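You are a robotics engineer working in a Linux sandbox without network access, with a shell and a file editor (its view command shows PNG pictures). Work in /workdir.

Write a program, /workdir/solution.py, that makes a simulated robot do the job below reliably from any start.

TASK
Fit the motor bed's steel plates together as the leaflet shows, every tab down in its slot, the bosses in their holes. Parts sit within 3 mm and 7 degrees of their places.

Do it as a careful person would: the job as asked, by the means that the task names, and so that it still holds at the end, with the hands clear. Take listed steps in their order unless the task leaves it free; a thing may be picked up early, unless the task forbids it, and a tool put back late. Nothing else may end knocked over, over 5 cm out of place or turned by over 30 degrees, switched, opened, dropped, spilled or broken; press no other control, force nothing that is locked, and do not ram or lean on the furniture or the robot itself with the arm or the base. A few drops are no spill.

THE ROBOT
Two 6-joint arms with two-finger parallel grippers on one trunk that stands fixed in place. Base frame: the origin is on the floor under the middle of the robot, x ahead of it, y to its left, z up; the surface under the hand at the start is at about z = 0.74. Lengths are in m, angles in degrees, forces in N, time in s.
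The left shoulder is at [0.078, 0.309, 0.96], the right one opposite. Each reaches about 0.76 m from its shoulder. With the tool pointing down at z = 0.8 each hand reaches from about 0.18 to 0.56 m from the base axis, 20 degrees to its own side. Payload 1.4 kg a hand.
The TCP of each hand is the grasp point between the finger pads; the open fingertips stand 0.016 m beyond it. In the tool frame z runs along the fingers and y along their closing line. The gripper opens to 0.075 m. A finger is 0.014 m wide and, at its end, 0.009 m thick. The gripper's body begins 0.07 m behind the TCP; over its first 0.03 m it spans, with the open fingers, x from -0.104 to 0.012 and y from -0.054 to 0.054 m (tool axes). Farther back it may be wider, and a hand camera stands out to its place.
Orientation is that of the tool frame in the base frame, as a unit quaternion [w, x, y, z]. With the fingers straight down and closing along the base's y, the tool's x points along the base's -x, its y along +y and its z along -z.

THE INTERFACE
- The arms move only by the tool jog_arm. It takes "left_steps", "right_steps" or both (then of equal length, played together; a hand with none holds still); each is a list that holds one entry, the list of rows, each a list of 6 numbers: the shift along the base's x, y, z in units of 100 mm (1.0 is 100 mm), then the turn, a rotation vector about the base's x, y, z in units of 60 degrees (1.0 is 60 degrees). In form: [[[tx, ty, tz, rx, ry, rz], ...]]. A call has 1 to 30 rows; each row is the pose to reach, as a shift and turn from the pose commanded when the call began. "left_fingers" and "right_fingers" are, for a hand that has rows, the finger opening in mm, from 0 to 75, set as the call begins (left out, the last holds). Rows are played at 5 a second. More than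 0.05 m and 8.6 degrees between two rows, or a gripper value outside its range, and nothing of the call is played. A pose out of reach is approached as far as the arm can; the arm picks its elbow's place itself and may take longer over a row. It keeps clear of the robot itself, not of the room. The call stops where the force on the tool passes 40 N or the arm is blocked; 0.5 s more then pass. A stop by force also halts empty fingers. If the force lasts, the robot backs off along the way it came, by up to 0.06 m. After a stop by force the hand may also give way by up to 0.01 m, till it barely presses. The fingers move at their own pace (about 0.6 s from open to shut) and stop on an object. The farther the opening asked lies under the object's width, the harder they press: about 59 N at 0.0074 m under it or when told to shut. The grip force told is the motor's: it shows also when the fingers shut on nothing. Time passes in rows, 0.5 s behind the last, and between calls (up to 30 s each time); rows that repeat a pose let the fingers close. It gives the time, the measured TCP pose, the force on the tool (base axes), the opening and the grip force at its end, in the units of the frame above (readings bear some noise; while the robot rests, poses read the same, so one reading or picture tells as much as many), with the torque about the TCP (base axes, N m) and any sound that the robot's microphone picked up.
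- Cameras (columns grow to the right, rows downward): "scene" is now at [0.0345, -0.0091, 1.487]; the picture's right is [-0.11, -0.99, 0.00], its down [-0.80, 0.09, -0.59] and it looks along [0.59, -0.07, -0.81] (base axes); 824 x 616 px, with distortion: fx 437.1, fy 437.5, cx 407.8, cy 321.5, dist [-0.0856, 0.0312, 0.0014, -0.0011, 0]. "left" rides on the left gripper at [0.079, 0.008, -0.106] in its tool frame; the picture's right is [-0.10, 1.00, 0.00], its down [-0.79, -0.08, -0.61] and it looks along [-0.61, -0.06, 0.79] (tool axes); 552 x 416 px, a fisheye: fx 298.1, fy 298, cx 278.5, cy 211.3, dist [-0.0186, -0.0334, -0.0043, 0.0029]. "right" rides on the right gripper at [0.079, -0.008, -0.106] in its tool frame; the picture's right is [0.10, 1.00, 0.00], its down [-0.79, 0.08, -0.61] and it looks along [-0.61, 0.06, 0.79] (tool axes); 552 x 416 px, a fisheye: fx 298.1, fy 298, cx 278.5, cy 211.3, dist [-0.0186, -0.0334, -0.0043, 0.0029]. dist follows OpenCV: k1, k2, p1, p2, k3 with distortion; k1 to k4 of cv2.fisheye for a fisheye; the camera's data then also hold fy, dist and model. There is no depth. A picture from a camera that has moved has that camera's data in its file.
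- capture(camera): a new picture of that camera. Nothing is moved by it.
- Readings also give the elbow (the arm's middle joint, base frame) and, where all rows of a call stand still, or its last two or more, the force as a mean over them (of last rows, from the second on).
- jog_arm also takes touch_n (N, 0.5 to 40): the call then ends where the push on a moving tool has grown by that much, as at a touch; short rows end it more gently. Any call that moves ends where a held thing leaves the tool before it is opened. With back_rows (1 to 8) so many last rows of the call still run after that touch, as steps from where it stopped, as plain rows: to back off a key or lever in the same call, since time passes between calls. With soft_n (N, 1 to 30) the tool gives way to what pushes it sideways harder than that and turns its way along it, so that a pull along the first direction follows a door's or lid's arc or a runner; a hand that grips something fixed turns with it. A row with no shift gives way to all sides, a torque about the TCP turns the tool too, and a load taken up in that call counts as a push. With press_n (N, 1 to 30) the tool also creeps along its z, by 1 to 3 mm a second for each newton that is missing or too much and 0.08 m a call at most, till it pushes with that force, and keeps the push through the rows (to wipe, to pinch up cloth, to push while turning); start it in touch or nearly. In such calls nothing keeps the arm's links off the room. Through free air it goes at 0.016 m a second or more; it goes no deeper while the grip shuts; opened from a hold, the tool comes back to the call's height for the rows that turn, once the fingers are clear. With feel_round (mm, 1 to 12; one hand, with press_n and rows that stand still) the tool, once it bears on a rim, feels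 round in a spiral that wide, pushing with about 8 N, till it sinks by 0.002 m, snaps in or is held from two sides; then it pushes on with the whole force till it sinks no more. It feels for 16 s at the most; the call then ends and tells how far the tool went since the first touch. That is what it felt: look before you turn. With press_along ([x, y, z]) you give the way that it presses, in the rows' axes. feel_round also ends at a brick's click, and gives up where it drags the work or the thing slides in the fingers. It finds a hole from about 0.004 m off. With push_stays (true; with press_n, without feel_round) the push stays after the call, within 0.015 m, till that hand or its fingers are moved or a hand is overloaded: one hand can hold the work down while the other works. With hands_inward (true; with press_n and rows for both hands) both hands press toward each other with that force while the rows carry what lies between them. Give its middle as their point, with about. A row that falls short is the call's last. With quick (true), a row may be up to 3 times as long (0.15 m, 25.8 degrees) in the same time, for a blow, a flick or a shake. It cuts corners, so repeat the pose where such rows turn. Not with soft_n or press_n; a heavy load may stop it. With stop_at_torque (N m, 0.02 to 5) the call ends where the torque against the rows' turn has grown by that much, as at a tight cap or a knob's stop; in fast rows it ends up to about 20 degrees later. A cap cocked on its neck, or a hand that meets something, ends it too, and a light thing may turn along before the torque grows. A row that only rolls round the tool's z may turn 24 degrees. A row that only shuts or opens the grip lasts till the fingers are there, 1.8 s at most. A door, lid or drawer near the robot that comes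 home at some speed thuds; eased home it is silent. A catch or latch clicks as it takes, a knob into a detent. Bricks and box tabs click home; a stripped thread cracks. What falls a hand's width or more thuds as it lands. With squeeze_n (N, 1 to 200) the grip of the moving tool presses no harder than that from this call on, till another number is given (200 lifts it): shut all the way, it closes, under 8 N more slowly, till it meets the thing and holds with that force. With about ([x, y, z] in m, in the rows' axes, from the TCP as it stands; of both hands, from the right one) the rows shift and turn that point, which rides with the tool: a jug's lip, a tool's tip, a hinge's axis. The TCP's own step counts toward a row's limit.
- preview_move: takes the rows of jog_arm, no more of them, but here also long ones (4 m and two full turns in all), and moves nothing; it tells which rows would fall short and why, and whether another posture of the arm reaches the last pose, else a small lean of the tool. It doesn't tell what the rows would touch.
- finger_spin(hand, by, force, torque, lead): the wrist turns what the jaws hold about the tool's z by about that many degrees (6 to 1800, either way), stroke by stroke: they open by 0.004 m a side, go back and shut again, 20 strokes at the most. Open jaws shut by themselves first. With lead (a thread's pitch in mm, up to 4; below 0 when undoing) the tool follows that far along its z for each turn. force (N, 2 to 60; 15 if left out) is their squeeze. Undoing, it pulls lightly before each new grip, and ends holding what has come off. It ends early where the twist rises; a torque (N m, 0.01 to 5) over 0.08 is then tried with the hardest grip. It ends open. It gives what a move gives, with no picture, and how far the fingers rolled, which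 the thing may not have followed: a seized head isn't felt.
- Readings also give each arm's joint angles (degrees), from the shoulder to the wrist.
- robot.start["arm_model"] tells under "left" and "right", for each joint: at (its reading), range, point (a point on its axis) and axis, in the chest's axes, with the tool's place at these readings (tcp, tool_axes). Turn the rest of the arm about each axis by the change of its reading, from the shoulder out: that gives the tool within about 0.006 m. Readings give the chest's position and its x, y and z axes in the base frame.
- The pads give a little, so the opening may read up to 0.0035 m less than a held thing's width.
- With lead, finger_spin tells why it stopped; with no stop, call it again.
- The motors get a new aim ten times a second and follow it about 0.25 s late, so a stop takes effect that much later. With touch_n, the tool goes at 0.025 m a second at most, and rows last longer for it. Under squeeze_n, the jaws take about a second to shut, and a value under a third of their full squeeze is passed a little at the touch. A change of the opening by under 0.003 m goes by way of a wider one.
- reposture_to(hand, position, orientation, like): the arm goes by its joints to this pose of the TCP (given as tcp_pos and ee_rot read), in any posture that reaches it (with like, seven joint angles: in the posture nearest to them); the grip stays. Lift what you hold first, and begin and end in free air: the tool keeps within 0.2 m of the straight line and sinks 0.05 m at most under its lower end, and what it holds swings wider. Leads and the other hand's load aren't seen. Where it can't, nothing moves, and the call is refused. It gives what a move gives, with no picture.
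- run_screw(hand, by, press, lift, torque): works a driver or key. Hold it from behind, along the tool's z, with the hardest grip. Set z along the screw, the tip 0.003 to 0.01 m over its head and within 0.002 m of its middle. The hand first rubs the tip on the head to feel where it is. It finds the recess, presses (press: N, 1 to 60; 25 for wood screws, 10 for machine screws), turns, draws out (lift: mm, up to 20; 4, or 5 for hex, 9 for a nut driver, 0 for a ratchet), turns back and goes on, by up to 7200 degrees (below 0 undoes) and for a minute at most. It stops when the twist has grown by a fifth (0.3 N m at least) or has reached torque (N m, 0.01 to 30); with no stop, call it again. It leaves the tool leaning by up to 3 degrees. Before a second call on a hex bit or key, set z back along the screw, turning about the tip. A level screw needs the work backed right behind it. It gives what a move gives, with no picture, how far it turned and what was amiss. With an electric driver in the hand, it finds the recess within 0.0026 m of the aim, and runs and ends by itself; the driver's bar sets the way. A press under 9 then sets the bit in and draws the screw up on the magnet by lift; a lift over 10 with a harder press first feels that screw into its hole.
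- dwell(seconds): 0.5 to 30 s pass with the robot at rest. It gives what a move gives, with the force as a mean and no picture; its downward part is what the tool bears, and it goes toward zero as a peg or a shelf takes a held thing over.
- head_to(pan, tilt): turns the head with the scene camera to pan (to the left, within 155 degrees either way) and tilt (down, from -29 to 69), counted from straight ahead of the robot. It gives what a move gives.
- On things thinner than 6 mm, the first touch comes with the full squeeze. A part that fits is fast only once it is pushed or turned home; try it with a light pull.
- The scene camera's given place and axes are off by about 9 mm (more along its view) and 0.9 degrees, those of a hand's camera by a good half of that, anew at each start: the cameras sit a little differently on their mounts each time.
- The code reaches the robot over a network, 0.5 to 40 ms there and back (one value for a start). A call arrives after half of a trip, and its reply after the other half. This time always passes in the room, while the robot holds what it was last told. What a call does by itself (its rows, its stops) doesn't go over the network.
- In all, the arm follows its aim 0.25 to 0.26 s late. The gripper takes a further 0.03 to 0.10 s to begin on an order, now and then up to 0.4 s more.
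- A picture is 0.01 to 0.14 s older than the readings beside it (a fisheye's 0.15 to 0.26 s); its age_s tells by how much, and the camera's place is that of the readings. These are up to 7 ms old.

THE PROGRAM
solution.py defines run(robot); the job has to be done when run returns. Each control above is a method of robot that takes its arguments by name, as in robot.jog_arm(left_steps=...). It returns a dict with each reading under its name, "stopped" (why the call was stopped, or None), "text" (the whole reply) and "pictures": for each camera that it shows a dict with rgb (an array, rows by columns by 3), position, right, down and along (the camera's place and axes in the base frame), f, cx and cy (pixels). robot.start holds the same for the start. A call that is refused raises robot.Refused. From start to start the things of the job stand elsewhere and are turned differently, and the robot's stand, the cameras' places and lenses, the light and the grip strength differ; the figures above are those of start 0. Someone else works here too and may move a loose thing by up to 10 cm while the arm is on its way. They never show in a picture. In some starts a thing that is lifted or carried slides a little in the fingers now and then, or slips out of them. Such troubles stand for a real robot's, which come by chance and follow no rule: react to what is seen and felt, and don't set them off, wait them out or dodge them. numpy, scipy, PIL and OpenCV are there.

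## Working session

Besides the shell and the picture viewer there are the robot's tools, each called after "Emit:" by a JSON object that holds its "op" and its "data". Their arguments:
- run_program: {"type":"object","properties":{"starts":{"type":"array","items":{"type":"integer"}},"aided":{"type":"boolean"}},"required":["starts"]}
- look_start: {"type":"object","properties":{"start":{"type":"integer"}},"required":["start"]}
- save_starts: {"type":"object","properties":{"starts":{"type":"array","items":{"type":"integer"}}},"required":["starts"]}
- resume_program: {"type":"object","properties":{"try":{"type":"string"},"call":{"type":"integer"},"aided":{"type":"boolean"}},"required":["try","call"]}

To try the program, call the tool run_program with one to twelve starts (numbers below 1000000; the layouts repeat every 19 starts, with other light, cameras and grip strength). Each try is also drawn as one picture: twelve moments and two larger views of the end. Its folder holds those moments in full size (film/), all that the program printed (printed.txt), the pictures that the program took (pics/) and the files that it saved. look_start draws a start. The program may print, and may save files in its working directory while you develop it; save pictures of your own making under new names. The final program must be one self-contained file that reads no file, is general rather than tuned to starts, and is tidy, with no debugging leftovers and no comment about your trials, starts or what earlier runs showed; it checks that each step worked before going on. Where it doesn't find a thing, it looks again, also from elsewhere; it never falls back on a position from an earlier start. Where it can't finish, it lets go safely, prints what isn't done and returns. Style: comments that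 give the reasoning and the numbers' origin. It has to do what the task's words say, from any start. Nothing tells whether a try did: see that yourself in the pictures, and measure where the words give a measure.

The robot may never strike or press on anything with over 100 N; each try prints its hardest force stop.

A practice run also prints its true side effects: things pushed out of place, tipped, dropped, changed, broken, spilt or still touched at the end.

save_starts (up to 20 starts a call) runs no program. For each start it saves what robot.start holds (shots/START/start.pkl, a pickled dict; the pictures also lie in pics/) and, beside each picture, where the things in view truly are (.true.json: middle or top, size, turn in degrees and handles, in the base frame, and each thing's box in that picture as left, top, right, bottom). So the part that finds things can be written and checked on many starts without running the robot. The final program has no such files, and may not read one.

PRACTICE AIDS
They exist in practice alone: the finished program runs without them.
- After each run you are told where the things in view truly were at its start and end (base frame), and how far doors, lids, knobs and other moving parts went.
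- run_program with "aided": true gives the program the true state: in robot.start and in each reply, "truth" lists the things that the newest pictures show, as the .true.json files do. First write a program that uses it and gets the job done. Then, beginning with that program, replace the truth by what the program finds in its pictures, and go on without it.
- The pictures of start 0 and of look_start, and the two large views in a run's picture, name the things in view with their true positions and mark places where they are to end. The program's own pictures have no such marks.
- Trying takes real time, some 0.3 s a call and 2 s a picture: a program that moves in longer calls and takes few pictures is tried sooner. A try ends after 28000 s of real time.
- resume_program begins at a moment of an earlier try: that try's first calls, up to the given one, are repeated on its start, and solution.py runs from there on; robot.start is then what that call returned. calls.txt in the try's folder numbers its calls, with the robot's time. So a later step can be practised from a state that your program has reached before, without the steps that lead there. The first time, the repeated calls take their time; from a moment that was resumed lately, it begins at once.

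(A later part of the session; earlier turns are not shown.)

```bash
cd /workdir && cat src/c_vision.py
```

```text
# --------------------------------------------------------------------------------------
# Seeing: a shape's edges are drawn into a picture and slid onto the edges found there.
# --------------------------------------------------------------------------------------

def gradients(image):
    """The squares and the product of the slopes to the right and downward, as means over the colours."""
    gx, gy = (cv2.Sobel(image, cv2.CV_32F, *d, ksize=3, scale=1 / 8) for d in ((1, 0), (0, 1)))
    return [cv2.transform(a * b, np.full((1, 3), 1 / 3)) for a, b in ((gx, gx), (gx, gy), (gy, gy))]


class View:
    """A picture, its lens, and where the camera is believed to be."""

    def __init__(self, picture):
        self.rgb = np.asarray(picture["rgb"])
        self.focal = np.array([picture["f"], picture.get("fy", picture["f"])])
        self.centre = np.array([picture["cx"], picture["cy"]])
        self.dist = np.array(picture.get("dist", np.zeros(5)))
        self.fisheye = picture.get("model") == "fisheye"
        self.told = pose(picture["position"], orthonormal(np.c_[picture["right"], picture["down"], picture["along"]]))
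        self.pose = self.told.copy()
        self.size = np.array(self.rgb.shape[1::-1])
        self.image = cv2.GaussianBlur(self.rgb.astype(np.float32), (0, 0), 0.6)
        self.image *= 130 / np.clip(np.median(self.image), 60, 200)   # so that contrasts compare between cameras
        self.usable = np.zeros(self.rgb.shape[:2], np.uint8)
        self.usable[3:-3, 3:-3] = 1
        if self.fisheye:          # the lens's circle ends about 280 px from the middle
            rows, columns = np.indices(self.usable.shape)
            self.usable[np.hypot(columns - self.centre[0], rows - self.centre[1]) > 0.92 * self.focal[0]] = 0
        self.blockers = []        # parts of the robot that stood in the way
        self._contrast = {}

    @property
    def eye(self):
        return self.pose[:3, 3]

    def project(self, points):
        return self.project_local((points - self.eye) @ self.pose[:3, :3])

    def project_local(self, local):
        k = self.dist
        if self.fisheye:
            radius = np.maximum(np.hypot(local[..., 0], local[..., 1]), 1e-9)
            angle = np.arctan2(radius, local[..., 2])
            a2 = np.minimum(angle * angle, 1.5)
            flat = local[..., :2] * (angle * (1 + a2 * (k[0] + a2 * (k[1] + a2 * (k[2] + a2 * k[3])))) / radius)[..., None]
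        else:
            depth = np.maximum(local[..., 2], 1e-3)
            x, y = local[..., 0] / depth, local[..., 1] / depth
            r2 = np.minimum(x * x + y * y, 3)
            scale = 1 + r2 * (k[0] + r2 * (k[1] + r2 * k[4]))
            flat = np.stack([x * scale + 2 * k[2] * x * y + k[3] * (r2 + 2 * x * x),
                             y * scale + 2 * k[3] * x * y + k[2] * (r2 + 2 * y * y)], -1)
        return flat * self.focal + self.centre

    def rays(self, pixels):
        """Directions, in the room's axes, in which these pixels look."""
        pixels = np.asarray(pixels, float)
        flat = (pixels - self.centre) / self.focal
        for _ in range(12):
            radius = np.maximum(np.linalg.norm(flat, axis=-1, keepdims=True), 1e-9)
            local = (np.concatenate([flat / radius * np.sin(radius), np.cos(radius)], -1) if self.fisheye
                     else np.concatenate([flat, np.ones_like(radius)], -1))
            flat = flat + (pixels - self.project_local(local)) / self.focal
        return unit(local) @ self.pose[:3, :3].T

    def on_level(self, pixels, height):
        rays = self.rays(pixels)
        return self.eye + rays * ((height - self.eye[2]) / np.minimum(rays[..., 2:], -1e-3))

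    def shows(self, pixels):
        at = np.clip(np.rint(pixels).astype(int), 0, self.size - 1)
        return self.usable[at[..., 1], at[..., 0]] > 0

    def blank(self, outline, margin):
        """Leave out what lies behind this outline (points in the camera's frame), and `margin` px around it."""
        corners = [np.rint(self.project_local(outline)).astype(np.int32)]
        cv2.fillPoly(self.usable, corners, 0)
        cv2.polylines(self.usable, corners, True, 0, 2 * margin + 1)

    def contrast(self, slack):
        """For eight directions, how clearly an edge runs that way within `slack` px of each pixel (up to 120)."""
        if slack not in self._contrast:
            xx, xy, yy = gradients(self.image)
            maps = []
            for a in np.arange(8) * np.pi / 8:
                c, s = np.float32(np.cos(a)), np.float32(np.sin(a))
                across = c * c * xx + 2 * c * s * xy + s * s * yy
                sharp = np.maximum(across - 2 * (xx + yy - across), 0)
                sharp /= sharp + np.float32(36)
                # In clutter everything matches a little, so take off what is usual in the neighbourhood.
                sharp = cv2.GaussianBlur(sharp, (0, 0), slack) - 0.7 * cv2.blur(sharp, (int(8 * slack) + 5,) * 2)
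                maps.append(np.rint(120 * sharp * self.usable).astype(np.int8))
            self._contrast[slack] = np.array(maps)
        return self._contrast[slack]


class Edges:
    """The edge points of some things that one view should show, about `gap` pixels apart."""

    def __init__(self, view, things, others=(), gap=3.0):
        self.view = view
        parts = []
        for number, thing in enumerate(things):
            shape, eye = thing.shape, apply(inverse(thing.pose), view.eye)
            sight = eye - shape.points
            reach = np.linalg.norm(sight, axis=1)
            sight /= reach[:, None]
            facing = np.c_[np.sum(sight * shape.first, 1), np.sum(sight * shape.second, 1)]
            first, second = (facing > 0).T
            end_on = np.sqrt(np.maximum(1 - np.sum(sight * shape.tangents, 1) ** 2, 0))
            # The far edge of a face seen at under 7 degrees would be taken for its near edge.
            keep = np.where(shape.sharp, facing.max(1) > 0.12, first != second) & (end_on > 0.25)
            keep &= shape.rank < shape.spacing * end_on * view.focal[0] / reach / gap
            index = np.flatnonzero(keep)
            index = index[view.shows(view.project(apply(thing.pose, shape.points[index])))]
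            lifted = shape.points[index] + 0.2 * MM * (shape.first[index] + shape.second[index]) + 0.5 * MM * sight[index]
            parts.append(np.c_[apply(thing.pose, shape.points[index]), shape.tangents[index] @ thing.pose[:3, :3].T,
                               apply(thing.pose, lifted), np.full(len(index), number), index,
                               (first != second)[index], shape.edge[index] + 10000 * number])
        rows = np.vstack(parts)
        for thing in {id(t): t for t in (*things, *others, *view.blockers)}.values():
            rays, middle = rows[:, 6:9] - view.eye, thing.middle - view.eye
            close = np.flatnonzero(np.linalg.norm(cross(unit(rays), middle), axis=1) < thing.shape.radius)
            if len(close):
                back = inverse(thing.pose)
                rows = np.delete(rows, close[thing.shape.hides(apply(back, view.eye), apply(back, rows[close, 6:9]))], 0)
        self.points, self.tangents = rows[:, :3], rows[:, 3:6]
        self.owner, self.index, self.edge = (rows[:, i].astype(int) for i in (9, 10, 12))
        self.outline = rows[:, 11] > 0

    def __len__(self):
        return len(self.points)

    def draw(self, motion):
        """Pixels and their normals after the things have made this motion."""
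        points = apply(motion, self.points)
        pixels = self.view.project(points)
        along = unit(self.view.project(points + 1e-4 * self.tangents @ motion[:3, :3].T) - pixels)
        return points, pixels, np.c_[-along[:, 1], along[:, 0]]

    def look(self, pixels, normals, reach):
        """The colour steps along each normal: where they are (px) and how clear (0 to 1)."""
        steps = np.arange(-reach - 1.5, reach + 1.6, 0.5)
        along = np.c_[normals[:, 1], -normals[:, 0]]
        profile = 0
        for side in (-1.3, 0, 1.3):
            grid = ((pixels + side * along)[:, None] + steps[:, None] * normals[:, None]).astype(np.float32)
            profile = profile + cv2.remap(self.view.image, grid, None, cv2.INTER_LINEAR, borderMode=cv2.BORDER_REPLICATE) / 3
        slope = np.sqrt(np.mean((profile[:, 2:] - profile[:, :-2]) ** 2, 2))
        before, here, after = slope[:, :-2], slope[:, 1:-1], slope[:, 2:]
        peak = (here > before) & (here >= after)
        where = steps[2:-2] + 0.25 * (before - after) / np.minimum(before - 2 * here + after, -1e-6) * peak
        return where, peak * here ** 2 / (here ** 2 + 3.5 ** 2) * (0.5 + 0.5 * here / (slope.max(1, keepdims=True) + 1e-6))


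class Fit:
    """Result of fitting: the motion that the things have to make, how well they then match, how sure it is."""

    def __init__(self, motion, six, matched, covariance, sets):
        self.motion, self.six, self.covariance, self.sets = motion, six, covariance, sets
        self.each = matched
        self.count = len(matched)
        self.support = float(matched.mean()) if len(matched) else 0.0
        self.evidence = float(matched.sum())


def fit(views, things, frame, spread, others=(), reach=(4, 2.5, 1.5, 1.0), start=None, gap=3.0):
    """Move the things as one body onto the edges in the views.

    The motion is a shift and turn in `frame`, expected to be within `spread`. Each round looks a shorter
    way (`reach`, px) for an edge, and takes all edges in reach by their clearness and nearness.
    """
    back, free = inverse(frame), spread > 0
    six = np.zeros(6) if start is None else np.array(start, float)
    covariance, sets, matched = np.diag(spread ** 2), [], np.zeros(0)
    for number, width in enumerate(reach):
        if number in (0, 2):      # what is hidden changes as the things move
            base = frame @ from_six(six) @ back
            placed = [Thing(t.shape, base @ t.pose) for t in things]
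            rest = [t for t in others if t not in things]
            sets = [s for s in (Edges(view, placed, rest, gap) for view in views) if len(s)]
            base = inverse(base)
        if not sets:
            break
        found = []
        for edges in sets:
            here = frame @ from_six(six)
            points, pixels, normals = edges.draw(here @ back @ base)
            arms = points - here[:3, 3]
            pull = np.stack([np.sum((edges.view.project(points + 1e-5 * axis) - pixels) * normals, 1) / 1e-5
                             for axis in np.eye(3)], 1)
            found.append((np.c_[pull @ frame[:3, :3], cross(arms, pull) @ frame[:3, :3]],
                          *edges.look(pixels, normals, np.ceil(2 * width))))
        slopes, where, clear = (np.vstack(column) for column in zip(*found))
        step = np.zeros(6)
        for _ in range(4):
            miss = where - (slopes @ step)[:, None]
            weights = clear * np.exp(-0.5 * (miss / (0.6 * width)) ** 2)
            total = weights.sum(1)
            aim = (weights * where).sum(1) / (total + 1e-9)
            # Neighbouring points err alike, so each counts as if it were good to 1.2 px at best.
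            trust = total / (total + 0.15) * np.minimum(clear.max(1) + 0.2, 1) / max(1.2, 0.8 * width) ** 2
            matrix = (slopes.T * trust @ slopes)[np.ix_(free, free)] + np.diag(spread[free] ** -2.0)
            step[free] = np.linalg.solve(matrix, (slopes.T @ (trust * aim))[free] - six[free] / spread[free] ** 2)
        covariance[np.ix_(free, free)] = np.linalg.inv(matrix)
        matched = (clear * np.exp(-0.5 * ((where - (slopes @ step)[:, None]) / 0.8) ** 2)).max(1)
        six = np.r_[six[:3] + step[:3], rotation_vector(rotation(step[3:]) @ rotation(six[3:]))]
    return Fit(frame @ from_six(six) @ back, six, matched, covariance, sets)


def grid(step, *half_widths):
    """All offsets on a grid, with one column for each half width."""
    axes = [np.arange(-round(h / step), round(h / step) + 1) * step for h in half_widths]
    return np.stack(np.meshgrid(*axes, indexing="ij"), -1).reshape(-1, len(axes))


def scan(sets, motions, offsets, slack, keep=3, apart=8 * MM, most=160):
    """Try every motion with every offset on sets of Edges; the best few, with scores, no two nearer than `apart`."""
    sets = [edges for edges in sets if len(edges)]
    hits = []
    for motion in motions if sets else ():
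        score = np.zeros(len(offsets), np.float32)
        for edges in sets:
            view, stride = edges.view, 1 + len(edges) // most
            points, _, normals = (column[::stride] for column in edges.draw(motion))
            direction = np.rint(np.arctan2(normals[:, 1], normals[:, 0]) / (np.pi / 8)).astype(int) % 8
            local = ((points - view.eye) @ view.pose[:3, :3]).astype(np.float32)
            local = local + (offsets @ view.pose[:3, :3]).astype(np.float32)[:, None]
            at = np.clip(np.rint(view.project_local(local)).astype(int), 0, view.size - 1)
            score += view.contrast(slack)[direction, at[..., 1], at[..., 0]].sum(1) * stride
        for _ in range(keep):
            best = score.argmax()
            hits.append((float(score[best]), pose(offsets[best]) @ motion))
            score[np.linalg.norm(offsets - offsets[best], axis=1) < apart] = -np.inf
    kept = []
    for score, motion in sorted(hits, key=lambda hit: -hit[0]):
        probe = sets[0].points[::1 + len(sets[0]) // 12]
        if all(np.linalg.norm(apply(motion, probe) - apply(other, probe), axis=1).max() > apart for _, other in kept):
            kept.append((score, motion))
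            if len(kept) == keep:
                break
    return kept


def best_fit(views, things, frame, spread, others, hits, **options):
    """The best of the fits that start from each of a scan's hits."""
    fits = [fit(views, things, frame, spread, others, start=to_six(inverse(frame) @ motion @ frame), **options)
            for _, motion in hits or [(0, np.eye(4))]]
    return max(fits, key=lambda result: result.evidence)


class EdgeMap:
    """The edges of several views, drawn onto level planes over a region of the bench (its two corners).

    A level edge falls on the same cells from every view only in the plane at its true height, so it adds up there.
    """
    CELL, STEP = 1.5 * MM, 4 * MM
    FULL = 120                    # a perfectly clear edge; whole numbers add up fastest

    def __init__(self, views, region, explained=()):
        """The edges of the `explained` things are left out."""
        self.corner = np.array(region[0], float)
        self.size = 8 * np.ceil((region[1] - self.corner) / self.CELL / 8).astype(int)
        self.views, self.levels, self.masks = views, {}, [view.usable.copy() for view in views]
        for view, mask in zip(views, self.masks) if explained else ():
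            drawn = np.zeros_like(mask)
            pixels = np.rint(view.project(Edges(view, explained, gap=1.5).points)).astype(int)
            drawn[pixels[:, 1], pixels[:, 0]] = 1
            for thing in explained:
                if thing.shape is LEAFLET:    # its drawings look like parts
                    ahead = thing.probes[(thing.probes - view.eye) @ view.pose[:3, 2] > 0.05]
                    if len(ahead):
                        cv2.fillConvexPoly(drawn, cv2.convexHull(np.rint(view.project(ahead)).astype(np.int32)), 1)
            mask[cv2.dilate(drawn, np.ones((5, 5))) > 0] = 0

    def _draw(self, number):
        """For each cell, the edge's clearness times the cosine and sine of twice its direction, and the clearness."""
        cells = np.indices(self.size // 8).transpose(1, 2, 0) * 8 + 3.5
        points = np.dstack([self.corner + cells * self.CELL, np.full(cells.shape[:2], TABLE + number * self.STEP)])
        total = np.zeros((4, *self.size), np.float32)
        for view, mask in zip(self.views, self.masks):
            sight = points - view.eye
            pixels = view.project(points)
            pixels[unit(sight) @ view.pose[:3, 2] < 0.3] = -1000
            rows, columns = np.nonzero(view.shows(pixels))
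            if len(rows):
                box = np.s_[rows.min():rows.max() + 1, columns.min():columns.max() + 1]
                # Pixels to a cell, along the foreshortened way: coarse views count less.
                detail = np.minimum(view.focal[0] * self.CELL * np.abs(sight[..., 2]) / np.sum(sight ** 2, 2), 1)
                pixels, weight = (cv2.resize(a[box].astype(np.float32), None, fx=8, fy=8) for a in (pixels, detail))
                mask_here = cv2.remap(mask, pixels, None, cv2.INTER_NEAREST)
                weight *= cv2.erode(cv2.copyMakeBorder(mask_here[4:-4, 4:-4], 4, 4, 4, 4, cv2.BORDER_CONSTANT), np.ones((3, 3)))
                yy, xy, xx = gradients(cv2.remap(view.image, pixels, None, cv2.INTER_LINEAR))
                scale = weight / (xx + yy + 36)
                for plane, part in zip(total, ((yy - xx) * scale, -2 * xy * scale, (xx + yy) * scale, weight)):
                    plane[8 * box[0].start:8 * box[0].stop, 8 * box[1].start:8 * box[1].stop] += part
        return [cv2.GaussianBlur(part / (total[3] + 0.3), (0, 0), 0.8) for part in total[:3]]

    def _level(self, number):
        """How well each cell agrees with an edge at 0, 22.5, 45 and 67.5 degrees; across these, the sign turns."""
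        if number not in self.levels:
            cosine, sine, _ = self._draw(number)
            self.levels[number] = [np.rint(self.FULL * (cosine * np.cos(a) + sine * np.sin(a))).astype(np.int16)
                                   for a in np.arange(4) * np.pi / 4]
        return self.levels[number]

    def match(self, points, tangents):
        """The summed clearness of edges at these points, for each shift of them by whole cells."""
        score = np.zeros(self.size, np.int16)
        ways = np.rint(np.arctan2(tangents[:, 1], tangents[:, 0]) / (np.pi / 8)).astype(int) % 8
        cells = np.rint((points - TABLE * EZ) / [self.CELL, self.CELL, self.STEP]).astype(int)
        rows, columns = self.size.tolist()
        for (x, y, number), way in zip(cells.tolist(), ways.tolist()):
            if abs(x) < rows and abs(y) < columns:
                part = score[max(-x, 0):rows - max(x, 0), max(-y, 0):columns - max(y, 0)]
                plane = self._level(number)[way % 4][max(x, 0):rows + min(x, 0), max(y, 0):columns + min(y, 0)]
                (np.add if way < 4 else np.subtract)(part, plane, out=part)
        return score

    def find(self, points, tangents, poses, apart=(12 * MM,) * 4):
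        """Where these edges, in one of the poses about the origin, match best: (score, pose) pairs."""
        best, which = np.zeros(self.size, np.int16), np.zeros(self.size, np.int16)
        for number, start in enumerate(poses):
            score = self.match(apply(start, points), tangents @ start[:3, :3].T)
            which[score > best] = number
            np.maximum(best, score, out=best)
        return [(score / self.FULL / len(points), shift(*spot) @ poses[which[cell]])
                for score, spot, cell in self._peaks(best, apart)]

    def spots(self, keep):
        """Where edges of many directions crowd together, as on any small thing however it lies."""
        levels = [[cv2.GaussianBlur(plane, (0, 0), 5) for plane in self._draw(number)] for number in (3, 5)]
        score = np.max([total - np.hypot(cosine, sine) for cosine, sine, total in levels], 0)
        return [spot for _, spot, _ in self._peaks(score, [22 * MM] * keep)]

    def _peaks(self, score, apart):
        """The best cells; each keeps the later ones off by its entry in `apart`."""
        for radius in apart:
            cell = np.unravel_index(score.argmax(), score.shape)
            yield float(score[cell]), self.corner + np.array(cell) * self.CELL, cell
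            cv2.circle(score, (int(cell[1]), int(cell[0])), round(radius / self.CELL), -1, -1)


def top_edges(things, most):
    """Points and tangents on the edges that show from above and run more or less level."""
    rows = []
    for thing in things:
        shape, up = thing.shape, thing.pose[2, :3]
        first, second = shape.first @ up > 0.05, shape.second @ up > 0.05
        shown = np.where(shape.sharp, first | second, first != second) & (np.abs(shape.tangents @ up) < 0.75)
        shown &= ~shape.hides(shape.middle + up, shape.points + 0.3 * MM * (shape.first + shape.second + up))
        rows.append(np.c_[apply(thing.pose, shape.points), shape.tangents @ thing.pose[:3, :3].T,
                          shape.rank / shape.spacing][shown])
    rows = np.vstack(rows)
    rows = rows[np.argsort(rows[:, 6])[:most]]
    return rows[:, :3], rows[:, 3:6]
```

```bash
cd /workdir && cat ed.py && cat src/g_survey.py
```

```text
def sub(f,a,b,n=1):
    p='/workdir/src/'+f if not f.startswith('/') else f; s=open(p).read()
    assert s.count(a)>=1, 'not found: '+a[:60]
    assert n!=1 or s.count(a)==1, 'ambiguous: '+a[:60]
    open(p,'w').write(s.replace(a,b))
def redef(f,name,new):
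    """replace a top-level def/class or a method (name 'Class.method')"""
    import ast
    p='/workdir/src/'+f; s=open(p).read(); node=ast.parse(s)
    for part in name.split('.'): node=[n for n in node.body if getattr(n,'name',None)==part][0]
    L=s.split('\n'); a=min([node.lineno]+[d.lineno for d in node.decorator_list])-1
    new=new.strip('\n')
    open(p,'w').write('\n'.join(L[:a]+(new.split('\n') if new else [])+L[node.end_lineno+(0 if new else 1+('.' not in name)):]))


# --------------------------------------------------------------------------------------
# Finding the parts.
# --------------------------------------------------------------------------------------

def standing(shape, x, y):
    """A plate in the groove at y of a stand, its lowest point on the 8 mm board."""
    return Thing(shape, shift(x * MM, y * MM, 8 * MM - shape.box[0, 2]))


STANDS = {SHORT_STAND: [standing(END_RIB, 0, y) for y in both_ways(78)] + [standing(MIDDLE_RIB, 0, y) for y in both_ways(26)],
          LONG_STAND: [standing(LONG_RIB, 0, y) for y in (0, -55)] + [standing(EYE, x, 55) for x in both_ways(50)]}
FLAT = spreads((6, 6, 0), (0, 0, 3))
CONVINCING = 0.55                 # true fits find 0.6 to 0.9 of their edges, false ones about 0.3


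def placed(things, place):
    return [Thing(thing.shape, place @ thing.pose) for thing in things]


def clearest(views, point, count):
    """The views that show this point largest."""
    seeing = [view for view in views if (point - view.eye) @ view.pose[:3, 2] > 0 and view.shows(view.project(point))]
    return sorted(seeing, key=lambda view: np.linalg.norm(point - view.eye) / view.focal[0])[:count]


def refit(views, thing, others, spread, frame, motions=None, offsets=None):
    """Fit a thing near where it is believed to be, and move it there. Motions and offsets widen the search."""
    gap, hits = 2 if thing.shape in (BOSS, EYE) else 3, [(0, np.eye(4))]
    if offsets is not None:
        hits += scan([Edges(view, [thing], others, gap) for view in views], motions or [np.eye(4)], offsets, 1.5, apart=3 * MM)
    result = best_fit(views, [thing], frame, spread, others, hits, reach=(6, 4, 2.5, 1.5, 1, 1), gap=gap)
    thing.pose = result.motion @ thing.pose
    return result


def find_fixture(edge_map, things, yaws, known):
    """The pose at which these things, which stand level on the bench, match best, and the fit there."""
    poses = [shift(z=TABLE) @ turn(EZ, yaw) for yaw in yaws]
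    fits = []
    for _, place in edge_map.find(*top_edges(things, 110), poses):
        result = fit(clearest(edge_map.views, place[:3, 3], 5), placed(things, place), place, FLAT, known,
                     reach=(6, 4, 4, 2.5, 1.5, 1), gap=5)
        fits.append((result.motion @ place, result))
    return max(fits, key=lambda entry: entry[1].support * min(entry[1].count, 300))


def find_leaflet(view, sole):
    """It stands somewhere behind the work and leans back by 30 degrees."""
    foot = pose(sole.pose[:3, 3] + [0.37, 0, -8 * MM])
    leaflet = Thing(LEAFLET, foot @ turn(EY, -60))
    turns = [about(foot[:3, 3], turn(EZ, yaw)) for yaw in range(-16, 17, 2)]
    starts = scan([Edges(view, [leaflet])], turns, grid(4 * MM, 0.12, 0.2, 0), 2.0)
    leaflet.pose = best_fit([view], [leaflet], foot, spreads((100, 100, 2), (0, 2, 10)), (), starts).motion @ leaflet.pose
    return leaflet


def resting(shape, roll, pitch, base, yaws):
    """Poses over the origin with the shape tilted so (degrees), and its lowest point `base` mm above the bench."""
    tilt = turn(EY, pitch) @ turn(EX, roll)
    return [shift(z=TABLE + base * MM - apply(tilt, shape.points)[:, 2].min()) @ turn(EZ, yaw) @ tilt for yaw in yaws]


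def lined_up(view, thing, others):
    """The view, shifted by the few millimetres that its camera may be off, so that it shows a small thing where it is."""
    result = fit([view], [thing], pose(thing.middle, view.pose[:3, :3]), spreads((2, 2, 0), 0), others, reach=(3.5, 2, 1), gap=2)
    view = copy.copy(view)
    view.pose = inverse(result.motion) @ view.pose
    return view


def settle(views, thing, others):
    """Fit a roughly placed part; how well it then matches (0 if it sinks into another thing or floats)."""
    def fit_to(views, reach):
        result = fit(views, [thing], pose(thing.middle, None if thing.shape is BOSS else thing.pose[:3, :3]), spread, others,
                     reach=reach, gap=gap)
        thing.pose = result.motion @ thing.pose
        return result
    spread, gap = {RAIL: (spreads(5, (10, 4, 3)), 4), BOSS: (spreads(3, (2, 2, 8)), 2)}.get(thing.shape, (spreads(5, (8, 6, 4)), 3))
    views = clearest(views, thing.middle, 5)
    result = fit_to(views, (5, 3.5, 2.5, 1.5, 1))
    if thing.shape is BOSS and len(views) > 1 and result.support > 0.3:
        result = fit_to([lined_up(view, thing, others) for view in views], (2.5, 1.5, 1))
    if result.count < 40 or thing.overlaps(others) or abs(Obstacles(others).clearance([thing])) > 3 * MM:
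        return 0.0
    if thing.shape is BOSS:
        return result.support
    # A seam in the bench would do for the long edges, so the short ones have to match as well.
    long = np.abs(np.vstack([edges.tangents for edges in result.sets]) @ thing.pose[:3, 0]) > 0.8
    return min(result.each[group].sum() / (group.sum() + 4) for group in (long, ~long))


def distinct(found):
    """Of (match, thing) pairs, the best that leave each other room."""
    kept = []
    for match, thing in sorted(found, key=lambda entry: -entry[0]):
        if match > 0 and not thing.overlaps([t for _, t in kept]):
            kept.append((match, thing))
    return kept


# How a rail or a plate may come to lie, the likeliest first: roll, pitch and the height of its lowest point. The sole
# plate is 8 mm high, the block and the rest about 13, the stands 26 and the ribs in their places 64.
RAIL_LIES = [(0, 0, 8), (0, 0, 0), (0, 0, 13), (25, 0, 1), (0, 8, 0), (0, 0, 66), (0, 0, 26), (0, 16, 2), (0, 24, 4), (0, 32, 4),
             (50, 0, 2), (90, 0, 2)]
PLATE_LIES = ([(90, 0, base) for base in (0, 8, 26, 64)] + [(0, 0, 8)]
              + [(roll, 0, base) for roll in (70, 110, 50, 130, 30, 15, 155, 180) for base in (4, 20)]
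              + [(roll, pitch, 3) for pitch in (12, 24, 38) for roll in (90, 65, 115, 0)])


def find_flat_part(views, shape, known, region):
    """The likeliest rail or plate that is not among the known things, and how well it matches."""
    edge_map, best = EdgeMap(views, region, known), (0.0, None)
    for lie in RAIL_LIES if shape is RAIL else PLATE_LIES:
        poses = resting(shape, *lie, range(0, 360, 4 if shape is RAIL else 6))
        edges = top_edges([Thing(shape, poses[0])], 70)
        # A row of holes also matches one hole further on, and a long edge of anything matches all along itself.
        for _, motion in edge_map.find(*edges, [place @ inverse(poses[0]) for place in poses], [15 * MM] * 2 + [0.07] * 6):
            thing = Thing(shape, motion @ poses[0])
            best = max(best, (settle(views, thing, known), thing), key=lambda entry: entry[0])
            if best[0] > 0.62:
                return best
    return best


def surfaces(spot, things):
    """Heights over the bench of what a small thing near this spot may rest on."""
    columns = spot + grid(8 * MM, 8 * MM, 8 * MM)
    levels = np.arange(0.5, 80) * MM
    points = np.c_[np.repeat(columns, len(levels), 0), np.tile(TABLE + levels, len(columns))]
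    inside = np.any([thing.shape.distance(apply(inverse(thing.pose), points)) < 0 for thing in things], 0)
    tops = (inside.reshape(len(columns), -1) * (levels + 0.5 * MM)).max(1)
    heights, votes = np.unique(np.round(tops / (4 * MM)) * 4 * MM, return_counts=True)
    return heights[np.argsort(-votes)[:2]]


def boss_at(views, spot, known, reach=13 * MM, tries=3):
    """The likeliest boss near a spot, and how well it matches.

    It rests on its spigot, on its side, on the rims of both (which stand 4.8 mm out and 6.5 mm apart) or on its head.
    """
    views, offsets = clearest(views, np.r_[spot, TABLE + 12 * MM], 4), grid(1.5 * MM, reach, reach, 0)
    near = [thing for thing in known if np.linalg.norm(thing.middle[:2] - spot) < thing.shape.radius + 0.12]
    best = (0.0, None)
    for tilt, yaws in ((0, [0]), (90, range(0, 360, 20)), (np.arctan2(6.5, 4.8) / DEG, range(0, 360, 20)), (180, [0])):
        hits = []
        for height in surfaces(spot, known):
            for place in resting(BOSS, 0, tilt, height / MM, yaws):
                boss = Thing(BOSS, shift(*spot) @ place)
                sets = [Edges(view, [boss], near, 2) for view in views]
                hits += [(score, motion @ boss.pose) for score, motion in scan(sets, [np.eye(4)], offsets, 1.0, 2, 3 * MM)]
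        for _, place in sorted(hits, key=lambda hit: -hit[0])[:tries]:
            boss = Thing(BOSS, place)
            # A boss on its head looks much like one on its spigot, and is far less likely.
            best = max(best, (settle(views, boss, known) - 0.06 * (tilt == 180), boss), key=lambda entry: entry[0])
        if best[0] > 0.7:
            break
    return best


def find_bosses(views, known, count, region):
    found = []
    for spot in EdgeMap(views, region, known).spots(count + 9):
        sure = [thing for match, thing in found if match > 0.62]
        if len(sure) < count and all(np.linalg.norm(thing.middle[:2] - spot) > 25 * MM for thing in sure):
            found = distinct(found + [boss_at(views, spot, known)])
    # The glare on a lying boss draws the first fits aside, so the doubtful ones get many more.
    if sum(match > 0.62 for match, _ in found) < count:
        found += [boss_at(views, thing.middle[:2], known, 9 * MM, 12) for match, thing in found[:count + 1] if match <= 0.62]
    return distinct(found)


def find_parts(views, shape, known, count, region):
    """Up to so many parts of one shape, as (match, thing) pairs."""
    if shape is BOSS:
        return find_bosses(views, known, count, region)[:count]
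    found = []
    for _ in range(count):
        found = distinct(found + [find_flat_part(views, shape, known + [thing for _, thing in found], region)])
    return found


def survey(bench):
    """Find everything on the bench, and learn on the way where the hands truly go."""
    bench.park(*bench.arms.values())
    views = [bench.find_sole()]
    for arm in bench.arms.values():
        views += bench.calibrate(arm)
    leaflet = find_leaflet(views[0], bench.sole)
    bench.wall = leaflet.pose[0, 3] + 0.04
    known = [bench.sole, leaflet]
    for shape, turns in ((SHORT_STAND, 180), (LONG_STAND, 360), (REST, 180), (BLOCK, 180)):
        things = [Thing(shape, np.eye(4))] + STANDS.get(shape, [])
        place, result = find_fixture(EdgeMap(views, bench.region, known), things, range(0, turns, 3), known)
        known += placed(things, place)
        trace(shape.name, place[:3, 3], result.support)  #DEV
    for thing in known:
        if thing.shape in PLATES:     # they lean in their grooves
            result = refit(clearest(views, thing.middle, 5), thing, known, spreads((4, 1, 0.3), (5, 0.2, 0.7)), thing.pose)
            trace(thing.shape.name, result.six * UNITS, result.support)  #DEV
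    for shape, count in ((RAIL, 2), (BOSS, 4)):
        found = find_parts(views, shape, known, count, bench.region)
        trace(*[(t.shape.name, t.middle.round(3), round(m, 2)) for m, t in found])  #DEV
        found += [(0, Thing(shape, bench.sole.pose)) for _ in range(count - len(found))]
        known += [thing for match, thing in found if match >= CONVINCING]
        bench.missing += [thing for match, thing in found if match < CONVINCING]
    bench.loose = [thing for thing in known if thing.shape in PARTS]
    bench.fixtures += [thing for thing in known[1:] if thing.shape not in PARTS]
    bench.floor = TABLE
```

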